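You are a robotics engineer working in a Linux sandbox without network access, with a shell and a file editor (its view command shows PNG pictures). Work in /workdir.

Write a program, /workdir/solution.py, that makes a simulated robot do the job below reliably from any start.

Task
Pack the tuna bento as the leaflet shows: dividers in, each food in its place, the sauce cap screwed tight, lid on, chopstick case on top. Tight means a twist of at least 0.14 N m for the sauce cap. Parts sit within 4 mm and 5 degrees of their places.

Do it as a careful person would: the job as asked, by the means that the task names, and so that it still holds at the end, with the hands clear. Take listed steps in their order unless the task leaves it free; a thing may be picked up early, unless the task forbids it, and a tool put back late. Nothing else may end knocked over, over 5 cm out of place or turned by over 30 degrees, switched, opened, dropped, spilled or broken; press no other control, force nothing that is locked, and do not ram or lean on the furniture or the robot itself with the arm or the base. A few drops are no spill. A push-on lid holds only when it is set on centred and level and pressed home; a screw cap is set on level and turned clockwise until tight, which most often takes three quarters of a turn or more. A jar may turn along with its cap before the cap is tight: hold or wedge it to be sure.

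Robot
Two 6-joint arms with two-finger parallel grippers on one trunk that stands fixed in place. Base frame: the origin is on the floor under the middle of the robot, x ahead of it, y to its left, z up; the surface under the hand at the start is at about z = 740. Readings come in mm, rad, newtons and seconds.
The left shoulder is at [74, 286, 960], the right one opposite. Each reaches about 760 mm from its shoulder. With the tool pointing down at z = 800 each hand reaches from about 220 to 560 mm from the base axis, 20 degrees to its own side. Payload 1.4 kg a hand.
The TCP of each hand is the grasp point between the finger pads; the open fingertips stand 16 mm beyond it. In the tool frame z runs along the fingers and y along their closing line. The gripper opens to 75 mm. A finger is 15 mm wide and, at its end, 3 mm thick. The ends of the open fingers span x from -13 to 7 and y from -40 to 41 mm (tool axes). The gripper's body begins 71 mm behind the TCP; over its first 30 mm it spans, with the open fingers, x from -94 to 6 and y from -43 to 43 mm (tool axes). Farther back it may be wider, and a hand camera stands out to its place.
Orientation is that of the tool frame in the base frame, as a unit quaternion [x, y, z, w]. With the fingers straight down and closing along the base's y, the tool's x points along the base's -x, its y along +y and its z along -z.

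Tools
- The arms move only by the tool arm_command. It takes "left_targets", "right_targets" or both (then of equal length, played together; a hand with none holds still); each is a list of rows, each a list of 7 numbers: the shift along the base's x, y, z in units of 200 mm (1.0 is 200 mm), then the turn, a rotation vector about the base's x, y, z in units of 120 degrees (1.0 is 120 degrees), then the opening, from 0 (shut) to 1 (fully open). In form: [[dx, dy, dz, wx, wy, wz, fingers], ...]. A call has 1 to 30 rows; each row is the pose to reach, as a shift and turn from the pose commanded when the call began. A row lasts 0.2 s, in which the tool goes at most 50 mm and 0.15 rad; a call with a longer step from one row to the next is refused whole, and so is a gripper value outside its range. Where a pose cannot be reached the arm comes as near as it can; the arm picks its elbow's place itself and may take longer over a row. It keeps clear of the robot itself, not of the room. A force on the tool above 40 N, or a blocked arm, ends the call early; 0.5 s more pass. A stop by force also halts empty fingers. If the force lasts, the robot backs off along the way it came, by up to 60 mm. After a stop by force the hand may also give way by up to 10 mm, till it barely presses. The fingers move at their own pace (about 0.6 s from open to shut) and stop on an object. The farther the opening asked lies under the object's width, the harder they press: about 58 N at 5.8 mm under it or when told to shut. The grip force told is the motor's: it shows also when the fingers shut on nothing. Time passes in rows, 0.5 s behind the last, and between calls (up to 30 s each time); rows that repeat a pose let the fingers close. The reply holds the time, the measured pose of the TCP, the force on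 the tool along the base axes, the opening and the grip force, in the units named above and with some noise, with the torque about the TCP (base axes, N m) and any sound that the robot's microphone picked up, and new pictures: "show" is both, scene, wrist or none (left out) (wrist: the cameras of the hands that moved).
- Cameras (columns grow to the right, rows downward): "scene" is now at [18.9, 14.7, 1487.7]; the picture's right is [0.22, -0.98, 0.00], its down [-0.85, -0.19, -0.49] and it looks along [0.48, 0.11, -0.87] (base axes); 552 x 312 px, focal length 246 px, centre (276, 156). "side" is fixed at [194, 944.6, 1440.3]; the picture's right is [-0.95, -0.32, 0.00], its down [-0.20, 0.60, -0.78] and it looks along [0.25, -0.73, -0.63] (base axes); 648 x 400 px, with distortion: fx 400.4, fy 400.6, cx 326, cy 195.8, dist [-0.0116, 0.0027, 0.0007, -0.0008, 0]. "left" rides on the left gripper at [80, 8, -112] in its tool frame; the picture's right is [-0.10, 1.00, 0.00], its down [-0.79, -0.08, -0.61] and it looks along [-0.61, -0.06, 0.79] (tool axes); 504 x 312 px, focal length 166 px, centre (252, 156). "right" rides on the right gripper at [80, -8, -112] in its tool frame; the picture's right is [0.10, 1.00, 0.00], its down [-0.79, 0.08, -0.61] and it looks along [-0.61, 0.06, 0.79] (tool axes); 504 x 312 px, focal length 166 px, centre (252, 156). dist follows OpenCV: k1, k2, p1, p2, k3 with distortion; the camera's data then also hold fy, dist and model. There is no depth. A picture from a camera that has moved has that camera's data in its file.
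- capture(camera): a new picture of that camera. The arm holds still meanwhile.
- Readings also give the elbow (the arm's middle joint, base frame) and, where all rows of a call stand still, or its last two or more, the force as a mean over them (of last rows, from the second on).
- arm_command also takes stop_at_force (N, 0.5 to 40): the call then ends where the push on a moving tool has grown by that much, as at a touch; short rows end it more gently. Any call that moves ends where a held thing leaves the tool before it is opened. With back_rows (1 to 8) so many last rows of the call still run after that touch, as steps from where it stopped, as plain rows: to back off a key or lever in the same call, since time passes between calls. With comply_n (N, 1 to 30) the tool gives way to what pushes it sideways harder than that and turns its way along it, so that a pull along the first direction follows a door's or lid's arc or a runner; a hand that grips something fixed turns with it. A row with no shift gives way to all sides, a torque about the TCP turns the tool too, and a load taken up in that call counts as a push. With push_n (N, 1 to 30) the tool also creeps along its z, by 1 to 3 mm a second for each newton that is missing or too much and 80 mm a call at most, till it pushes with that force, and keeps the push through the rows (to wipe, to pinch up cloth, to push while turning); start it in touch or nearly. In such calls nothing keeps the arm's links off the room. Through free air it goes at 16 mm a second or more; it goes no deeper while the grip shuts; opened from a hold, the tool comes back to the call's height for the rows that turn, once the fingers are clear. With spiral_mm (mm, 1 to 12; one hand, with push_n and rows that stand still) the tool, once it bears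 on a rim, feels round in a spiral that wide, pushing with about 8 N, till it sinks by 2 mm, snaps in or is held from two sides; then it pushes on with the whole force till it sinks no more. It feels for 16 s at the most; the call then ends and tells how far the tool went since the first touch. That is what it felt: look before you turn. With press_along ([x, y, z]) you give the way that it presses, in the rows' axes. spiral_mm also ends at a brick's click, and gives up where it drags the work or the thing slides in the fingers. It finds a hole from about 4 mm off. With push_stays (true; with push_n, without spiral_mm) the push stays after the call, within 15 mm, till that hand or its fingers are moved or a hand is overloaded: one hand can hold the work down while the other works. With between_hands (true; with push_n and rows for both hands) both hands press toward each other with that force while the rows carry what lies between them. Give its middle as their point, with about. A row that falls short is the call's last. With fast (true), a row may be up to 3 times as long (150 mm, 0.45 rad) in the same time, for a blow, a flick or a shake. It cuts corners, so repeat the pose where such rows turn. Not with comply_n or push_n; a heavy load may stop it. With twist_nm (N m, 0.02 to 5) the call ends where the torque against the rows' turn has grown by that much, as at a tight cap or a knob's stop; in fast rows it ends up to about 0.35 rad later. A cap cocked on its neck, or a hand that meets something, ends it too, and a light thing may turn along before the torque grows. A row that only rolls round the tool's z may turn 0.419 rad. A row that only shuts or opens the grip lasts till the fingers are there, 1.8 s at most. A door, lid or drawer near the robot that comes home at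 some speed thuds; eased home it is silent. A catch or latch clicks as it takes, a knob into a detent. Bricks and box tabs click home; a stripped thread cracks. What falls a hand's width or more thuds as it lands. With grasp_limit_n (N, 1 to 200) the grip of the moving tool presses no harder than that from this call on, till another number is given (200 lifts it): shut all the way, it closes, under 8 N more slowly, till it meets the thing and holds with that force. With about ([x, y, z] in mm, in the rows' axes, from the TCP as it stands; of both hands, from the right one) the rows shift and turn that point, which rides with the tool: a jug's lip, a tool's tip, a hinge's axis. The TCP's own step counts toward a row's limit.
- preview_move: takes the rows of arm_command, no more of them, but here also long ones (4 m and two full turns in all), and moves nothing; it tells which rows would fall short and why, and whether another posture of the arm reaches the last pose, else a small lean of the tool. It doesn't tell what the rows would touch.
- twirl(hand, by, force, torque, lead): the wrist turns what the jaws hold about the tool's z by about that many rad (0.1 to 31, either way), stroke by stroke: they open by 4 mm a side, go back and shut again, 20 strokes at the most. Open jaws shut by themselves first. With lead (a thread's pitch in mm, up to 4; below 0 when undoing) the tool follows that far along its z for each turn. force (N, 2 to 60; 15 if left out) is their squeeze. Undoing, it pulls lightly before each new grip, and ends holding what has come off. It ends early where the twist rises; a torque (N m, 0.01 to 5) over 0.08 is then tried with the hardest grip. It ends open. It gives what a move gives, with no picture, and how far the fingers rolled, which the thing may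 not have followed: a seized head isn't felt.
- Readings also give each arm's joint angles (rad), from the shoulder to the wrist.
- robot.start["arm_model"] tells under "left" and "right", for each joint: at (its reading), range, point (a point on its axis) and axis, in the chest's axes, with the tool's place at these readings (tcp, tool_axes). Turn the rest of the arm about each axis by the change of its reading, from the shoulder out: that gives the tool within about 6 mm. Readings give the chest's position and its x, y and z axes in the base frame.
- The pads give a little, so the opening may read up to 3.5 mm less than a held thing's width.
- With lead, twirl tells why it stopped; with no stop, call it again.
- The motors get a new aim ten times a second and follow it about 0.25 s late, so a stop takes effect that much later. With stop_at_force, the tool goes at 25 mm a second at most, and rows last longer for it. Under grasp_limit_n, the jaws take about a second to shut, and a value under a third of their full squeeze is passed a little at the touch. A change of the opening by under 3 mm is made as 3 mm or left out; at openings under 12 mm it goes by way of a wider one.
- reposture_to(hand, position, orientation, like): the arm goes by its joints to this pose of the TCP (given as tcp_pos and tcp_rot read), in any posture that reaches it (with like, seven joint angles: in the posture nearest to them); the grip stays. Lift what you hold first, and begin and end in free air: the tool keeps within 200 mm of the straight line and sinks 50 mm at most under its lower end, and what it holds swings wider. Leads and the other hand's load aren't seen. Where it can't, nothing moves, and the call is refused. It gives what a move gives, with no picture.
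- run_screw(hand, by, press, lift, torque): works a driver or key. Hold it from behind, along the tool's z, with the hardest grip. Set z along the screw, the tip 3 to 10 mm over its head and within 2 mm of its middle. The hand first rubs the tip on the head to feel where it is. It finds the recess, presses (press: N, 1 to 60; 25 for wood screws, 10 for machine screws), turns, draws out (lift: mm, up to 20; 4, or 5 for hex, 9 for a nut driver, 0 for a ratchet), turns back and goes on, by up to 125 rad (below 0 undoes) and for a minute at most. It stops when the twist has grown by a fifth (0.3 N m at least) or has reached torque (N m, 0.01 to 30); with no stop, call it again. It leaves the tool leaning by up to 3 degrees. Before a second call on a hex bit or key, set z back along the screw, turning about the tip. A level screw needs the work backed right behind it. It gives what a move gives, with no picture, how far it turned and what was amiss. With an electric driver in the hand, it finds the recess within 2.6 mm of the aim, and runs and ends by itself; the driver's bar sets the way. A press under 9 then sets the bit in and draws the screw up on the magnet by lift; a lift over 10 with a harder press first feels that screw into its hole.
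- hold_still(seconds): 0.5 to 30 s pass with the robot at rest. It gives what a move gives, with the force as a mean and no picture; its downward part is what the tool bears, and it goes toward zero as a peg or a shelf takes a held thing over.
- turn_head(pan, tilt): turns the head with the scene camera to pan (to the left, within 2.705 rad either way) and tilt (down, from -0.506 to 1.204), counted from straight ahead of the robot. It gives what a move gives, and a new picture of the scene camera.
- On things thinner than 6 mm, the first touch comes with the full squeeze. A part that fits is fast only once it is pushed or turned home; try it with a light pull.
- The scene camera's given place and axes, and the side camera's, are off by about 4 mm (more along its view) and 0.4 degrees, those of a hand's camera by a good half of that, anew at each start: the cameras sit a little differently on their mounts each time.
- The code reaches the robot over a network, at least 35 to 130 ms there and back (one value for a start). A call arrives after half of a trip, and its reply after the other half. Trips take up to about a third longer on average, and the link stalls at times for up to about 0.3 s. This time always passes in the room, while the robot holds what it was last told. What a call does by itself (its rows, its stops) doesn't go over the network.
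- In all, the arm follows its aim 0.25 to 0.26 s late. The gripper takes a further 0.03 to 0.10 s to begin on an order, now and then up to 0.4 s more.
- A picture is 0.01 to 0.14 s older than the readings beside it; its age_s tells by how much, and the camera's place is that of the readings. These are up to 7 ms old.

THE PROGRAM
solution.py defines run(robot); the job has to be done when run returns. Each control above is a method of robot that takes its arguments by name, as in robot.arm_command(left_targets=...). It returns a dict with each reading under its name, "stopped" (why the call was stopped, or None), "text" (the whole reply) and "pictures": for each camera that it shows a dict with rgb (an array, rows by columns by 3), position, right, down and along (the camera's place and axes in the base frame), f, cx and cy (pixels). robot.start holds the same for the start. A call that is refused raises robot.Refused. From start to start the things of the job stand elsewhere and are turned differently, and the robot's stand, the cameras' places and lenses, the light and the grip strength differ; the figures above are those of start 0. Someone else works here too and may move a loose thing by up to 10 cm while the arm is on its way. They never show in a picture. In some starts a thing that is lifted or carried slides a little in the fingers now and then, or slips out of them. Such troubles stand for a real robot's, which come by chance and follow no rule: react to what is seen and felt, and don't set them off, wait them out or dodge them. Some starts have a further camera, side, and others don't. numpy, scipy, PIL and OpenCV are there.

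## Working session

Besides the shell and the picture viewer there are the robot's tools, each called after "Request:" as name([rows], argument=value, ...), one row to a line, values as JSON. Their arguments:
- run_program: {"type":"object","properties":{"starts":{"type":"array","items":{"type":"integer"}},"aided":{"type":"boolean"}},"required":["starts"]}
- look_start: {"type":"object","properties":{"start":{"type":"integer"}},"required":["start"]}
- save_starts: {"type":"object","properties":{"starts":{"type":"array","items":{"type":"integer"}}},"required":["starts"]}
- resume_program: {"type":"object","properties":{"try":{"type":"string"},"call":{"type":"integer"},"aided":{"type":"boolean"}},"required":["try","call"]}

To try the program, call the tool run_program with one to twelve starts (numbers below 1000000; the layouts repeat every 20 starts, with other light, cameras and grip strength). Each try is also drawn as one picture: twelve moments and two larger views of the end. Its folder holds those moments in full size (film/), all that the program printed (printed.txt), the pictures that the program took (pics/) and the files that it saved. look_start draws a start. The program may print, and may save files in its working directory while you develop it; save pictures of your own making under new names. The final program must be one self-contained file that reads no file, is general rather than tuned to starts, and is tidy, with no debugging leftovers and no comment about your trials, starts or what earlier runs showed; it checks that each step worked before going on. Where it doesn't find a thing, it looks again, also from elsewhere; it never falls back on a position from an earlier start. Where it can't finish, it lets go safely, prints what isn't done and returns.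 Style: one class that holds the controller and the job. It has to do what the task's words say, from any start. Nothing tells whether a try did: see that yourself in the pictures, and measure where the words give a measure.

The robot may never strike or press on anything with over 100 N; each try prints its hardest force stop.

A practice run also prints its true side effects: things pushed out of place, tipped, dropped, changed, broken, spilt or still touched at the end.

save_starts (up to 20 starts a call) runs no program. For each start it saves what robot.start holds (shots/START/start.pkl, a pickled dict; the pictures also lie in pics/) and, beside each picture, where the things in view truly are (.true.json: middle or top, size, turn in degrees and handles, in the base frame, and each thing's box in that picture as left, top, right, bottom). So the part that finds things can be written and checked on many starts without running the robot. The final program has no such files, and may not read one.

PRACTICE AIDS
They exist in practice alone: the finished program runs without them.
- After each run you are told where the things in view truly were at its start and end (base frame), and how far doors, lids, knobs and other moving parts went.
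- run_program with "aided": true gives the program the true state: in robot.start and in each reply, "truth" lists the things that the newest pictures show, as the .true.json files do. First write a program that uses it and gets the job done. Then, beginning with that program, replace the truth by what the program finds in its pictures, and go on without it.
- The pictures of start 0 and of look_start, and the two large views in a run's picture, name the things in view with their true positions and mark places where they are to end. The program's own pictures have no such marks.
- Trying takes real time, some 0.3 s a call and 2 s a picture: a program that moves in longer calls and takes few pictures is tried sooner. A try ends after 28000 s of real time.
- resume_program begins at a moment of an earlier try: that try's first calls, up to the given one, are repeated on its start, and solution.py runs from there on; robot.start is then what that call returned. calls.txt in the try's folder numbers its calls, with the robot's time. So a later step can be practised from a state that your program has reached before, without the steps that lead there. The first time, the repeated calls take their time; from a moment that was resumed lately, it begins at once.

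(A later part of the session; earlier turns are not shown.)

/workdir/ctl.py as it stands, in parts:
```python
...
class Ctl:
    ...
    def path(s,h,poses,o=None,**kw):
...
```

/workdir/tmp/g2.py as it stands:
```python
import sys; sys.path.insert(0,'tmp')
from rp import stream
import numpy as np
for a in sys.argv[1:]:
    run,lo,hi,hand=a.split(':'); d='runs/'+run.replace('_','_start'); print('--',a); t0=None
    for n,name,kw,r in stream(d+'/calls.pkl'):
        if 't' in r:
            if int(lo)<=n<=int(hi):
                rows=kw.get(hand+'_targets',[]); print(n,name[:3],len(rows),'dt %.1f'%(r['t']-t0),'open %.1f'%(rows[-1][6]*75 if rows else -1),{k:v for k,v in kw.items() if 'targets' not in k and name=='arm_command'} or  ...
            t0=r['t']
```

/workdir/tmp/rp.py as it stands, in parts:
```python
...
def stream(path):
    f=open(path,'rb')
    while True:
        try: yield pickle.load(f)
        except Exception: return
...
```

Request:
run_program(starts=[207,227,247,267,287,307,327,347], aided=true)

```text
start 207: the program ran to its end; ended at 1416 s after 862 calls; force stops 0; side effects: none; picture: runs/046_start207/film.png
truly, at the start (base frame, mm): bento box middle [541.0, 205.0, 777.0], turned 71.0 degrees; long divider middle [386.0, 221.0, 767.0], turned -89.0 degrees; bento lid middle [442.0, 655.0, 761.0], turned -97.0 degrees; short divider middle [348.0, 221.0, 767.0], turned -89.0 degrees; short divider middle [310.0, 220.0, 767.0], turned -89.0 degrees; rice ball middle [538.0, -6.0, 764.0], turned 19.0 degrees; omelette slice middle [490.0, -179.0, 761.0], turned -167.0 degrees; cucumber roll middle [328.0, -101.0, 762.0], turned 112.0 degrees; rice ball middle [644.0, 12.0, 755.0], turned -162.0 degrees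; omelette slice middle [440.0, -184.0, 761.0], turned 24.0 degrees; cucumber roll middle [294.0, -26.0, 762.0], turned 102.0 degrees; seared tuna slice middle [401.0, -62.0, 758.0], turned -88.0 degrees; seared tuna slice middle [469.0, -58.0, 758.0], turned -69.0 degrees; seared tuna slice middle [478.0, -122.0, 758.0], turned -89.0 degrees; bean cup middle [596.0, -231.0, 758.0], turned -122.0 degrees; ginger cup middle [373.0, -214.0, 763.0], turned 157.0 degrees
truly, at the end (base frame, mm): bento box middle [541.0, 205.0, 777.0], turned 71.0 degrees; long divider middle [386.0, 221.0, 767.0], turned -89.0 degrees; bento lid middle [442.0, 655.0, 761.0], turned -97.0 degrees; short divider middle [348.0, 221.0, 767.0], turned -89.0 degrees; short divider middle [310.0, 220.0, 767.0], turned -89.0 degrees; rice ball middle [539.0, -7.0, 764.0], turned 18.0 degrees; omelette slice middle [491.0, -179.0, 761.0], turned -167.0 degrees; cucumber roll middle [328.0, -102.0, 762.0], turned 118.0 degrees; rice ball middle [644.0, 12.0, 755.0], turned -162.0 degrees; omelette slice middle [439.0, -180.0, 761.0], turned 25.0 degrees; cucumber roll middle [294.0, -26.0, 762.0], turned 102.0 degrees; seared tuna slice middle [405.0, -63.0, 758.0], turned -90.0 degrees; seared tuna slice middle [469.0, -59.0, 758.0], turned -69.0 degrees; seared tuna slice middle [476.0, -123.0, 758.0], turned -90.0 degrees; bean cup middle [596.0, -233.0, 757.0], turned -121.0 degrees; ginger cup middle [373.0, -214.0, 763.0], turned 157.0 degrees
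[862] t=1416 done survey  real 1740 cpu 25

start 227: the program ran to its end; ended at 168 s after 73 calls; force stops 0; side effects: bento tuna0 is still touched; picture: runs/046_start227/film.png
truly, at the start (base frame, mm): bento box middle [541.0, 205.0, 777.0], turned 71.0 degrees; long divider middle [386.0, 221.0, 767.0], turned -89.0 degrees; bento lid middle [442.0, 655.0, 761.0], turned -97.0 degrees; short divider middle [348.0, 221.0, 767.0], turned -89.0 degrees; short divider middle [310.0, 220.0, 767.0], turned -89.0 degrees; rice ball middle [538.0, -6.0, 764.0], turned 19.0 degrees; omelette slice middle [490.0, -179.0, 761.0], turned -167.0 degrees; cucumber roll middle [328.0, -101.0, 762.0], turned 112.0 degrees; rice ball middle [644.0, 12.0, 755.0], turned -162.0 degrees; omelette slice middle [440.0, -184.0, 761.0], turned 24.0 degrees; cucumber roll middle [294.0, -26.0, 762.0], turned 102.0 degrees; seared tuna slice middle [401.0, -62.0, 758.0], turned -88.0 degrees; seared tuna slice middle [469.0, -58.0, 758.0], turned -69.0 degrees; seared tuna slice middle [478.0, -122.0, 758.0], turned -89.0 degrees; bean cup middle [596.0, -231.0, 758.0], turned -122.0 degrees; ginger cup middle [373.0, -214.0, 763.0], turned 157.0 degrees
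truly, at the end (base frame, mm): bento box middle [541.0, 205.0, 777.0], turned 71.0 degrees; long divider middle [386.0, 221.0, 767.0], turned -89.0 degrees; bento lid middle [442.0, 655.0, 761.0], turned -97.0 degrees; short divider middle [348.0, 221.0, 767.0], turned -89.0 degrees; short divider middle [310.0, 220.0, 767.0], turned -89.0 degrees; rice ball middle [538.0, -6.0, 764.0], turned 19.0 degrees; omelette slice middle [490.0, -179.0, 761.0], turned -167.0 degrees; cucumber roll middle [328.0, -101.0, 762.0], turned 112.0 degrees; rice ball middle [644.0, 12.0, 755.0], turned -162.0 degrees; omelette slice middle [440.0, -184.0, 761.0], turned 24.0 degrees; cucumber roll middle [294.0, -26.0, 762.0], turned 102.0 degrees; seared tuna slice middle [398.0, -62.0, 758.0], turned -89.0 degrees; seared tuna slice middle [469.0, -58.0, 758.0], turned -69.0 degrees; seared tuna slice middle [478.0, -122.0, 758.0], turned -89.0 degrees; bean cup middle [596.0, -231.0, 758.0], turned -122.0 degrees; ginger cup middle [373.0, -214.0, 763.0], turned 157.0 degrees
[73] t=168 done survey numpy.exceptions.AxisError: source: axis -1 is out of bounds for array of dimension 0 real 151 cpu 18

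start 247: the program ran to its end; ended at 168 s after 72 calls; force stops 0; side effects: bento tuna1 broken; picture: runs/046_start247/film.png
truly, at the start (base frame, mm): bento box middle [541.0, 205.0, 777.0], turned 71.0 degrees; long divider middle [386.0, 221.0, 767.0], turned -89.0 degrees; bento lid middle [442.0, 655.0, 761.0], turned -97.0 degrees; short divider middle [348.0, 221.0, 767.0], turned -89.0 degrees; short divider middle [310.0, 220.0, 767.0], turned -89.0 degrees; rice ball middle [538.0, -6.0, 764.0], turned 19.0 degrees; omelette slice middle [490.0, -179.0, 761.0], turned -167.0 degrees; cucumber roll middle [328.0, -101.0, 762.0], turned 112.0 degrees; rice ball middle [644.0, 12.0, 755.0], turned -162.0 degrees; omelette slice middle [440.0, -184.0, 761.0], turned 24.0 degrees; cucumber roll middle [294.0, -26.0, 762.0], turned 102.0 degrees; seared tuna slice middle [401.0, -62.0, 758.0], turned -88.0 degrees; seared tuna slice middle [469.0, -58.0, 758.0], turned -69.0 degrees; seared tuna slice middle [478.0, -122.0, 758.0], turned -89.0 degrees; bean cup middle [596.0, -231.0, 758.0], turned -122.0 degrees; ginger cup middle [373.0, -214.0, 763.0], turned 157.0 degrees
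truly, at the end (base frame, mm): bento box middle [541.0, 205.0, 777.0], turned 71.0 degrees; long divider middle [386.0, 221.0, 767.0], turned -89.0 degrees; bento lid middle [442.0, 655.0, 761.0], turned -97.0 degrees; short divider middle [348.0, 221.0, 767.0], turned -89.0 degrees; short divider middle [310.0, 220.0, 767.0], turned -89.0 degrees; rice ball middle [538.0, -6.0, 764.0], turned 19.0 degrees; omelette slice middle [490.0, -179.0, 761.0], turned -167.0 degrees; cucumber roll middle [328.0, -101.0, 762.0], turned 112.0 degrees; rice ball middle [644.0, 12.0, 755.0], turned -162.0 degrees; omelette slice middle [440.0, -184.0, 761.0], turned 24.0 degrees; cucumber roll middle [294.0, -26.0, 762.0], turned 102.0 degrees; seared tuna slice middle [401.0, -62.0, 758.0], turned -88.0 degrees; seared tuna slice middle [467.0, -59.0, 758.0], turned -69.0 degrees; seared tuna slice middle [478.0, -122.0, 758.0], turned -89.0 degrees; bean cup middle [596.0, -231.0, 758.0], turned -122.0 degrees; ginger cup middle [373.0, -214.0, 763.0], turned 157.0 degrees
[72] t=168 done survey numpy.exceptions.AxisError: source: axis -1 is out of bounds for array of dimension 0 real 146 cpu 18

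start 267: the program ran to its end; ended at 154 s after 66 calls; force stops 0; side effects: bento tuna0 broken; picture: runs/046_start267/film.png
truly, at the start (base frame, mm): bento box middle [541.0, 205.0, 777.0], turned 71.0 degrees; long divider middle [386.0, 221.0, 767.0], turned -89.0 degrees; bento lid middle [442.0, 655.0, 761.0], turned -97.0 degrees; short divider middle [348.0, 221.0, 767.0], turned -89.0 degrees; short divider middle [310.0, 220.0, 767.0], turned -89.0 degrees; rice ball middle [538.0, -6.0, 764.0], turned 19.0 degrees; omelette slice middle [490.0, -179.0, 761.0], turned -167.0 degrees; cucumber roll middle [328.0, -101.0, 762.0], turned 112.0 degrees; rice ball middle [644.0, 12.0, 755.0], turned -162.0 degrees; omelette slice middle [440.0, -184.0, 761.0], turned 24.0 degrees; cucumber roll middle [294.0, -26.0, 762.0], turned 102.0 degrees; seared tuna slice middle [401.0, -62.0, 758.0], turned -88.0 degrees; seared tuna slice middle [469.0, -58.0, 758.0], turned -69.0 degrees; seared tuna slice middle [478.0, -122.0, 758.0], turned -89.0 degrees; bean cup middle [596.0, -231.0, 758.0], turned -122.0 degrees; ginger cup middle [373.0, -214.0, 763.0], turned 157.0 degrees
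truly, at the end (base frame, mm): bento box middle [541.0, 205.0, 777.0], turned 71.0 degrees; long divider middle [386.0, 221.0, 767.0], turned -89.0 degrees; bento lid middle [442.0, 655.0, 761.0], turned -97.0 degrees; short divider middle [348.0, 221.0, 767.0], turned -89.0 degrees; short divider middle [310.0, 220.0, 767.0], turned -89.0 degrees; rice ball middle [538.0, -6.0, 764.0], turned 19.0 degrees; omelette slice middle [490.0, -179.0, 761.0], turned -167.0 degrees; cucumber roll middle [328.0, -101.0, 762.0], turned 112.0 degrees; rice ball middle [644.0, 12.0, 755.0], turned -162.0 degrees; omelette slice middle [440.0, -184.0, 761.0], turned 24.0 degrees; cucumber roll middle [294.0, -26.0, 762.0], turned 102.0 degrees; seared tuna slice middle [400.0, -62.0, 758.0], turned -89.0 degrees; seared tuna slice middle [469.0, -58.0, 758.0], turned -69.0 degrees; seared tuna slice middle [478.0, -122.0, 758.0], turned -89.0 degrees; bean cup middle [596.0, -231.0, 758.0], turned -122.0 degrees; ginger cup middle [373.0, -214.0, 763.0], turned 157.0 degrees
[66] t=154 done survey numpy.exceptions.AxisError: source: axis -1 is out of bounds for array of dimension 0 real 134 cpu 18

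start 287: the program ran to its end; ended at 1863 s after 1097 calls; force stops 0; side effects: none; picture: runs/046_start287/film.png
truly, at the start (base frame, mm): bento box middle [541.0, 205.0, 777.0], turned 71.0 degrees; long divider middle [386.0, 221.0, 767.0], turned -89.0 degrees; bento lid middle [442.0, 655.0, 761.0], turned -97.0 degrees; short divider middle [348.0, 221.0, 767.0], turned -89.0 degrees; short divider middle [310.0, 220.0, 767.0], turned -89.0 degrees; rice ball middle [538.0, -6.0, 764.0], turned 19.0 degrees; omelette slice middle [490.0, -179.0, 761.0], turned -167.0 degrees; cucumber roll middle [328.0, -101.0, 762.0], turned 112.0 degrees; rice ball middle [644.0, 12.0, 755.0], turned -162.0 degrees; omelette slice middle [440.0, -184.0, 761.0], turned 24.0 degrees; cucumber roll middle [294.0, -26.0, 762.0], turned 102.0 degrees; seared tuna slice middle [401.0, -62.0, 758.0], turned -88.0 degrees; seared tuna slice middle [469.0, -58.0, 758.0], turned -69.0 degrees; seared tuna slice middle [478.0, -122.0, 758.0], turned -89.0 degrees; bean cup middle [596.0, -231.0, 758.0], turned -122.0 degrees; ginger cup middle [373.0, -214.0, 763.0], turned 157.0 degrees
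truly, at the end (base frame, mm): bento box middle [541.0, 205.0, 777.0], turned 71.0 degrees; long divider middle [386.0, 221.0, 767.0], turned -89.0 degrees; bento lid middle [442.0, 655.0, 761.0], turned -97.0 degrees; short divider middle [348.0, 221.0, 767.0], turned -89.0 degrees; short divider middle [310.0, 220.0, 767.0], turned -89.0 degrees; rice ball middle [539.0, -6.0, 764.0], turned 19.0 degrees; omelette slice middle [491.0, -180.0, 761.0], turned -167.0 degrees; cucumber roll middle [324.0, -107.0, 762.0], turned 121.0 degrees; rice ball middle [644.0, 12.0, 755.0], turned -162.0 degrees; omelette slice middle [440.0, -184.0, 761.0], turned 24.0 degrees; cucumber roll middle [294.0, -26.0, 762.0], turned 102.0 degrees; seared tuna slice middle [401.0, -63.0, 758.0], turned -88.0 degrees; seared tuna slice middle [468.0, -58.0, 758.0], turned -69.0 degrees; seared tuna slice middle [474.0, -122.0, 758.0], turned -89.0 degrees; bean cup middle [596.0, -234.0, 757.0], turned -122.0 degrees; ginger cup middle [373.0, -214.0, 763.0], turned 157.0 degrees
[1097] t=1863 done survey  real 2247 cpu 24

start 307: the program ran to its end; ended at 161 s after 67 calls; force stops 0; side effects: bento tuna2 broken; picture: runs/046_start307/film.png
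truly, at the start (base frame, mm): bento box middle [541.0, 205.0, 777.0], turned 71.0 degrees; long divider middle [386.0, 221.0, 767.0], turned -89.0 degrees; bento lid middle [442.0, 655.0, 761.0], turned -97.0 degrees; short divider middle [348.0, 221.0, 767.0], turned -89.0 degrees; short divider middle [310.0, 220.0, 767.0], turned -89.0 degrees; rice ball middle [538.0, -6.0, 764.0], turned 19.0 degrees; omelette slice middle [490.0, -179.0, 761.0], turned -167.0 degrees; cucumber roll middle [328.0, -101.0, 762.0], turned 112.0 degrees; rice ball middle [644.0, 12.0, 755.0], turned -162.0 degrees; omelette slice middle [440.0, -184.0, 761.0], turned 24.0 degrees; cucumber roll middle [294.0, -26.0, 762.0], turned 102.0 degrees; seared tuna slice middle [401.0, -62.0, 758.0], turned -88.0 degrees; seared tuna slice middle [469.0, -58.0, 758.0], turned -69.0 degrees; seared tuna slice middle [478.0, -122.0, 758.0], turned -89.0 degrees; bean cup middle [596.0, -231.0, 758.0], turned -122.0 degrees; ginger cup middle [373.0, -214.0, 763.0], turned 157.0 degrees
truly, at the end (base frame, mm): bento box middle [541.0, 205.0, 777.0], turned 71.0 degrees; long divider middle [386.0, 221.0, 767.0], turned -89.0 degrees; bento lid middle [442.0, 655.0, 761.0], turned -97.0 degrees; short divider middle [348.0, 221.0, 767.0], turned -89.0 degrees; short divider middle [310.0, 220.0, 767.0], turned -89.0 degrees; rice ball middle [538.0, -6.0, 764.0], turned 19.0 degrees; omelette slice middle [490.0, -179.0, 761.0], turned -167.0 degrees; cucumber roll middle [328.0, -101.0, 762.0], turned 112.0 degrees; rice ball middle [644.0, 12.0, 755.0], turned -162.0 degrees; omelette slice middle [440.0, -184.0, 761.0], turned 24.0 degrees; cucumber roll middle [294.0, -26.0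, 762.0], turned 102.0 degrees; seared tuna slice middle [401.0, -62.0, 758.0], turned -88.0 degrees; seared tuna slice middle [469.0, -58.0, 758.0], turned -69.0 degrees; seared tuna slice middle [477.0, -122.0, 758.0], turned -90.0 degrees; bean cup middle [596.0, -231.0, 758.0], turned -122.0 degrees; ginger cup middle [373.0, -214.0, 763.0], turned 157.0 degrees
[67] t=161 done survey numpy.exceptions.AxisError: source: axis -1 is out of bounds for array of dimension 0 real 142 cpu 18

start 327: the program ran to its end; ended at 173 s after 76 calls; force stops 0; side effects: bento tuna2 broken; picture: runs/046_start327/film.png
truly, at the start (base frame, mm): bento box middle [541.0, 205.0, 777.0], turned 71.0 degrees; long divider middle [386.0, 221.0, 767.0], turned -89.0 degrees; bento lid middle [442.0, 655.0, 761.0], turned -97.0 degrees; short divider middle [348.0, 221.0, 767.0], turned -89.0 degrees; short divider middle [310.0, 220.0, 767.0], turned -89.0 degrees; rice ball middle [538.0, -6.0, 764.0], turned 19.0 degrees; omelette slice middle [490.0, -179.0, 761.0], turned -167.0 degrees; cucumber roll middle [328.0, -101.0, 762.0], turned 112.0 degrees; rice ball middle [644.0, 12.0, 755.0], turned -162.0 degrees; omelette slice middle [440.0, -184.0, 761.0], turned 24.0 degrees; cucumber roll middle [294.0, -26.0, 762.0], turned 102.0 degrees; seared tuna slice middle [401.0, -62.0, 758.0], turned -88.0 degrees; seared tuna slice middle [469.0, -58.0, 758.0], turned -69.0 degrees; seared tuna slice middle [478.0, -122.0, 758.0], turned -89.0 degrees; bean cup middle [596.0, -231.0, 758.0], turned -122.0 degrees; ginger cup middle [373.0, -214.0, 763.0], turned 157.0 degrees
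truly, at the end (base frame, mm): bento box middle [541.0, 205.0, 777.0], turned 71.0 degrees; long divider middle [386.0, 221.0, 767.0], turned -89.0 degrees; bento lid middle [442.0, 655.0, 761.0], turned -97.0 degrees; short divider middle [348.0, 221.0, 767.0], turned -89.0 degrees; short divider middle [310.0, 220.0, 767.0], turned -89.0 degrees; rice ball middle [538.0, -6.0, 764.0], turned 19.0 degrees; omelette slice middle [490.0, -179.0, 761.0], turned -167.0 degrees; cucumber roll middle [328.0, -101.0, 762.0], turned 112.0 degrees; rice ball middle [644.0, 12.0, 755.0], turned -162.0 degrees; omelette slice middle [440.0, -184.0, 761.0], turned 24.0 degrees; cucumber roll middle [294.0, -26.0, 762.0], turned 102.0 degrees; seared tuna slice middle [401.0, -62.0, 758.0], turned -88.0 degrees; seared tuna slice middle [469.0, -58.0, 758.0], turned -69.0 degrees; seared tuna slice middle [479.0, -123.0, 758.0], turned -89.0 degrees; bean cup middle [596.0, -231.0, 758.0], turned -122.0 degrees; ginger cup middle [373.0, -214.0, 763.0], turned 157.0 degrees
[76] t=173 done survey numpy.exceptions.AxisError: source: axis -1 is out of bounds for array of dimension 0 real 163 cpu 18

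start 347: the program ran to its end; ended at 156 s after 65 calls; force stops 0; side effects: bento tuna1 broken; picture: runs/046_start347/film.png
truly, at the start (base frame, mm): bento box middle [541.0, 205.0, 777.0], turned 71.0 degrees; long divider middle [386.0, 221.0, 767.0], turned -89.0 degrees; bento lid middle [442.0, 655.0, 761.0], turned -97.0 degrees; short divider middle [348.0, 221.0, 767.0], turned -89.0 degrees; short divider middle [310.0, 220.0, 767.0], turned -89.0 degrees; rice ball middle [538.0, -6.0, 764.0], turned 19.0 degrees; omelette slice middle [490.0, -179.0, 761.0], turned -167.0 degrees; cucumber roll middle [328.0, -101.0, 762.0], turned 112.0 degrees; rice ball middle [644.0, 12.0, 755.0], turned -162.0 degrees; omelette slice middle [440.0, -184.0, 761.0], turned 24.0 degrees; cucumber roll middle [294.0, -26.0, 762.0], turned 102.0 degrees; seared tuna slice middle [401.0, -62.0, 758.0], turned -88.0 degrees; seared tuna slice middle [469.0, -58.0, 758.0], turned -69.0 degrees; seared tuna slice middle [478.0, -122.0, 758.0], turned -89.0 degrees; bean cup middle [596.0, -231.0, 758.0], turned -122.0 degrees; ginger cup middle [373.0, -214.0, 763.0], turned 157.0 degrees
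truly, at the end (base frame, mm): bento box middle [541.0, 205.0, 777.0], turned 71.0 degrees; long divider middle [386.0, 221.0, 767.0], turned -89.0 degrees; bento lid middle [442.0, 655.0, 761.0], turned -97.0 degrees; short divider middle [348.0, 221.0, 767.0], turned -89.0 degrees; short divider middle [310.0, 220.0, 767.0], turned -89.0 degrees; rice ball middle [538.0, -6.0, 764.0], turned 19.0 degrees; omelette slice middle [490.0, -179.0, 761.0], turned -167.0 degrees; cucumber roll middle [328.0, -101.0, 762.0], turned 112.0 degrees; rice ball middle [644.0, 12.0, 755.0], turned -162.0 degrees; omelette slice middle [440.0, -184.0, 761.0], turned 24.0 degrees; cucumber roll middle [294.0, -26.0, 762.0], turned 102.0 degrees; seared tuna slice middle [401.0, -62.0, 758.0], turned -88.0 degrees; seared tuna slice middle [470.0, -58.0, 758.0], turned -69.0 degrees; seared tuna slice middle [478.0, -122.0, 758.0], turned -89.0 degrees; bean cup middle [596.0, -231.0, 758.0], turned -122.0 degrees; ginger cup middle [373.0, -214.0, 763.0], turned 157.0 degrees
[65] t=156 done survey numpy.exceptions.AxisError: source: axis -1 is out of bounds for array of dimension 0 real 139 cpu 15
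```

```bash
cd /workdir; for d in runs/046_*; do echo == $d; grep GRIP $d/log.txt | cut -c1-200; done
```

```text
== runs/046_start207
GRIP 0 tuna 44.0 n 64 w [39.1 42.6 42.9] F [ 1.9  4.  20.9] last 41.0/10.7 40.7/20.9 40.7/6.5 39.1/7.4 40.3/6.1
GRIP 0 omelette 42.0 n 70 w [39.5 40.7 41.8] F [2.1 3.4 7.6] last 40.7/4.3 39.9/5.8 40.7/3.8 41.0/2.3 40.7/3.3
GRIP 0 roll 32.0 n 7 w [27.4 27.7 28.5] F [ 2.4  7.  10.2] last 27.7/7.5 27.7/10.2 27.7/7.0 28.1/2.8 28.5/2.4
GRIP 0 tuna 44.0 n 20 w [40.7 42.6 42.9] F [ 2.4  4.1 10.5] last 42.9/3.2 41.0/10.5 41.0/5.2 40.7/5.0 40.7/5.7
GRIP 0 omelette 42.0 n 70 w [37.2 38.8 40.7] F [ 2.2  6.5 18.5] last 38.0/10.8 38.4/7.6 38.8/6.2 38.8/6.4 38.4/6.6
GRIP 0 tuna 44.0 n 70 w [39.9 42.4 42.9] F [ 0.3  4.  10.8] last 40.7/5.2 40.7/7.4 41.8/2.5 40.3/10.8 40.7/6.7
GRIP 0 rice ball 48.0 n 70 w [45.2 46.7 47.1] F [ 2.1  4.2 13. ] last 46.7/4.5 47.1/2.5 46.7/4.0 47.1/2.8 46.7/4.0
== runs/046_start227
== runs/046_start247
== runs/046_start267
== runs/046_start287
GRIP 4 tuna 44.0 n 70 w [42.3 42.8 43.7] F [0.9 3.5 5.1] last 42.3/4.9 43.1/3.1 42.6/3.7 42.6/4.7 43.1/3.2
GRIP 4 omelette 42.0 n 70 w [39.2 40.9 41.7] F [0.9 3.5 6.6] last 40.6/4.3 40.9/3.1 40.6/4.1 40.6/4.9 40.9/2.4
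GRIP 4 roll 32.0 n 70 w [26.6 30.  30.5] F [ 0.2  1.3 15.3] last 28.3/2.9 28.8/1.8 30.0/0.5 30.2/1.0 26.6/5.3
GRIP 4 tuna 44.0 n 70 w [42.3 42.7 43.7] F [1.1 3.5 5. ] last 42.8/3.5 43.1/1.8 42.8/3.7 43.1/2.5 42.8/2.9
GRIP 4 omelette 42.0 n 70 w [39.2 40.9 41.7] F [0.3 3.2 5.4] last 41.4/1.3 40.9/3.1 40.6/3.3 40.6/4.9 41.7/1.3
GRIP 4 tuna 44.0 n 70 w [42.3 42.6 43.7] F [1.  3.6 5.7] last 42.3/4.4 43.7/1.0 42.3/4.5 42.8/3.0 42.6/3.7
GRIP 4 rice ball 48.0 n 70 w [46.2 46.8 47.6] F [0.5 2.7 4.5] last 47.3/1.8 46.8/2.9 47.0/2.1 46.5/3.0 46.2/4.2
== runs/046_start307
== runs/046_start327
== runs/046_start347
```

```bash
cd /workdir && for s in 227 247 267 307 327 347; do n=$(python - <<E
import sys; sys.path.insert(0,'tmp')
from rp import stream
print(max(c[0] for c in stream('runs/046_start$s/calls.pkl')))
E
); python tmp/g2.py 046_$s:$((n-8)):$n:right | cut -c1-220; done; tail -22 runs/046_start227/log.txt | cut -c1-250
```

```text
-- 046_227:65:73:right
65 arm 3 dt 1.2 open 64.0  w 64.0 F 0.1 ft [-2.2, -0.9, 2.1] z 770.3 
66 arm 3 dt 1.3 open 64.0  w 64.0 F 0.1 ft [-5.3, -3.1, 2.5] z 774.0 
67 arm 3 dt 1.2 open 64.0  w 64.0 F 0.0 ft [0.6, -0.2, 2.1] z 773.3 
68 arm 3 dt 1.3 open 64.0  w 64.0 F 0.0 ft [-0.7, -1.4, 1.4] z 773.7 
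69 arm 3 dt 1.3 open 64.0  w 64.0 F 0.1 ft [-1.4, -1.1, 0.9] z 772.9 
70 arm 1 dt 0.8 open 64.0  w 64.0 F 0.0 ft [-0.6, -1.4, 1.8] z 773.0 
72 arm 1 dt 1.9 open 41.8 {'grasp_limit_n': 200} w 41.4 F 7.1 ft [0.5, -0.3, 0.7] z 773.5 stopped in row 1 (right hand): the held thing left the tool; the commanded pose is now the measured one
73 rep 0 dt 0.8 open -1.0  w 41.4 F 6.7 ft [2.3, 1.9, 0.0] z 773.7 
-- 046_247:64:72:right
64 arm 3 dt 1.5 open 64.0  w 64.1 F 0.1 ft [1.0, 0.4, 2.3] z 776.0 
65 arm 3 dt 1.3 open 64.0  w 64.1 F 0.1 ft [-3.9, -2.3, 2.1] z 775.2 
66 arm 3 dt 1.2 open 64.0  w 64.1 F 0.0 ft [-0.1, -0.3, 2.4] z 774.8 
67 arm 1 dt 0.8 open 64.0  w 64.1 F 0.3 ft [-1.8, -0.5, 0.9] z 774.9 
69 arm 1 dt 1.0 open 52.0 {'grasp_limit_n': 200} w 52.1 F 0.0 ft [1.5, 0.7, 1.4] z 775.0 
70 arm 1 dt 1.3 open 48.0  w 47.9 F 0.0 ft [-0.2, -0.8, 1.1] z 774.8 
71 arm 1 dt 1.2 open 41.8 {'grasp_limit_n': 200} w 42.0 F 0.0 ft [-0.6, -0.7, 1.2] z 774.9 stopped in row 1 (right hand): the held thing left the tool; the commanded pose is now the measured one
72 rep 0 dt 0.8 open -1.0  w 42.0 F 0.0 ft [0.4, -0.8, -0.6] z 775.5 
-- 046_267:58:66:right
59 arm 6 dt 2.0 open 64.0  w 64.0 F 0.0 ft [1.4, -0.8, 3.6] z 788.4 
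61 arm 5 dt 1.7 open 64.0  w 64.0 F 0.0 ft [0.5, -0.1, 2.8] z 770.7 
63 arm 1 dt 1.1 open 52.0 {'grasp_limit_n': 200} w 52.0 F 0.1 ft [-0.2, -1.1, 2.8] z 769.7 
64 arm 1 dt 0.9 open 45.0  w 45.0 F 0.1 ft [1.0, 0.0, 2.0] z 768.4 
65 arm 1 dt 1.2 open 41.8 {'grasp_limit_n': 200} w 41.8 F 0.1 ft [-1.3, -0.6, 1.1] z 768.3 stopped in row 1 (right hand): the held thing left the tool; the commanded pose is now the measured one
66 rep 0 dt 0.8 open -1.0  w 41.8 F 0.1 ft [-0.2, -0.2, -1.4] z 769.1 
-- 046_307:59:67:right
60 arm 6 dt 2.1 open 64.0  w 64.0 F 0.0 ft [0.6, 0.0, 1.5] z 790.7 
62 arm 5 dt 1.7 open 64.0  w 64.0 F 0.1 ft [0.4, -0.4, 2.1] z 772.4 
64 arm 1 dt 1.2 open 52.0 {'grasp_limit_n': 200} w 52.2 F 0.1 ft [-0.2, -0.2, 2.3] z 772.2 
65 arm 1 dt 1.0 open 48.0  w 48.1 F 0.0 ft [0.8, 0.4, 1.0] z 770.6 
66 arm 1 dt 1.1 open 41.8 {'grasp_limit_n': 200} w 42.2 F 0.0 ft [-1.4, -1.8, 1.8] z 770.2 stopped in row 1 (right hand): the held thing left the tool; the commanded pose is now the measured one
67 rep 0 dt 0.8 open -1.0  w 42.2 F 0.0 ft [-0.1, -0.5, -0.3] z 771.2 
-- 046_327:68:76:right
68 arm 1 dt 1.3 open 45.0  w 45.6 F 0.0 ft [0.7, 0.3, 0.7] z 773.1 
69 arm 1 dt 1.3 open 41.8 {'grasp_limit_n': 200} w 42.4 F 4.3 ft [-0.5, 0.2, 1.0] z 773.2 
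70 arm 1 dt 1.3 open 45.0  w 45.4 F 0.0 ft [-0.1, 1.6, 0.7] z 773.2 
71 arm 1 dt 1.3 open 41.8 {'grasp_limit_n': 200} w 42.3 F 4.9 ft [0.7, 0.0, 0.6] z 773.2 
72 arm 1 dt 1.4 open 45.0  w 45.4 F 0.0 ft [0.3, 1.3, -0.2] z 773.2 
73 arm 1 dt 1.3 open 41.8 {'grasp_limit_n': 200} w 42.1 F 5.2 ft [-1.0, 0.8, 0.4] z 773.2 
74 arm 1 dt 1.3 open 45.0  w 45.2 F 0.1 ft [0.4, 0.3, 0.8] z 773.2 
75 arm 1 dt 1.1 open 41.8 {'grasp_limit_n': 200} w 42.1 F 0.1 ft [0.8, 1.5, 1.3] z 773.2 stopped in row 1 (right hand): the held thing left the tool; the commanded pose is now the measured one
76 rep 0 dt 0.8 open -1.0  w 42.1 F 0.1 ft [-1.8, -0.5, -2.3] z 773.6 
-- 046_347:57:65:right
57 arm 30 dt 16.4 open 64.0  w 64.0 F 0.2 ft [1.5, 0.3, 1.7] z 835.4 
58 arm 7 dt 2.0 open 64.0  w 64.0 F 0.1 ft [1.0, 1.3, 1.8] z 829.0 
60 arm 6 dt 1.9 open 64.0  w 64.0 F 0.1 ft [0.7, -0.5, 2.7] z 794.9 
62 arm 5 dt 1.6 open 64.0  w 64.0 F 0.0 ft [1.1, 0.2, 1.7] z 775.6 
64 arm 1 dt 1.7 open 41.8 {'grasp_limit_n': 200} w 42.2 F 0.0 ft [0.4, 0.1, -0.6] z 776.3 stopped in row 1 (right hand): the held thing left the tool; the commanded pose is now the measured one
65 rep 0 dt 0.7 open -1.0  w 42.2 F 0.0 ft [0.6, -0.3, 0.3] z 776.6 
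    out.append(r); touch.append(r[0]+r[1]/k if r[1]>.4 else r[0]-3); do(start)
                                                                     ~~^^^^^^^
  File "solution.py", line 2705, in do
    s.play(hand,[arm.command],w,**k); return arm.width,arm.squeeze
    ~~~~~~^^^^^^^^^^^^^^^^^^^^^^^^^^
  File "solution.py", line 949, in play
    step = untwist(inv(forward(hand, dense[-1])) @ forward(hand, q))
                                                   ~~~~~~~^^^^^^^^^
  File "solution.py", line 100, in forward
    return links(hand, q)[-1]
           ~~~~~^^^^^^^^^
  File "solution.py", line 90, in links
    q = np.moveaxis(np.asarray(q), -1, 0)
    source = normalize_axis_tuple(source, a.ndim, 'source')
    axis = tuple(normalize_axis_index(ax, ndim, argname) for ax in axis)
    axis = tuple(normalize_axis_index(ax, ndim, argname) for ax in axis)
                 ~~~~~~~~~~~~~~~~~~~~^^^^^^^^^^^^^^^^^^^
numpy.exceptions.AxisError: source: axis -1 is out of bounds for array of dimension 0
```

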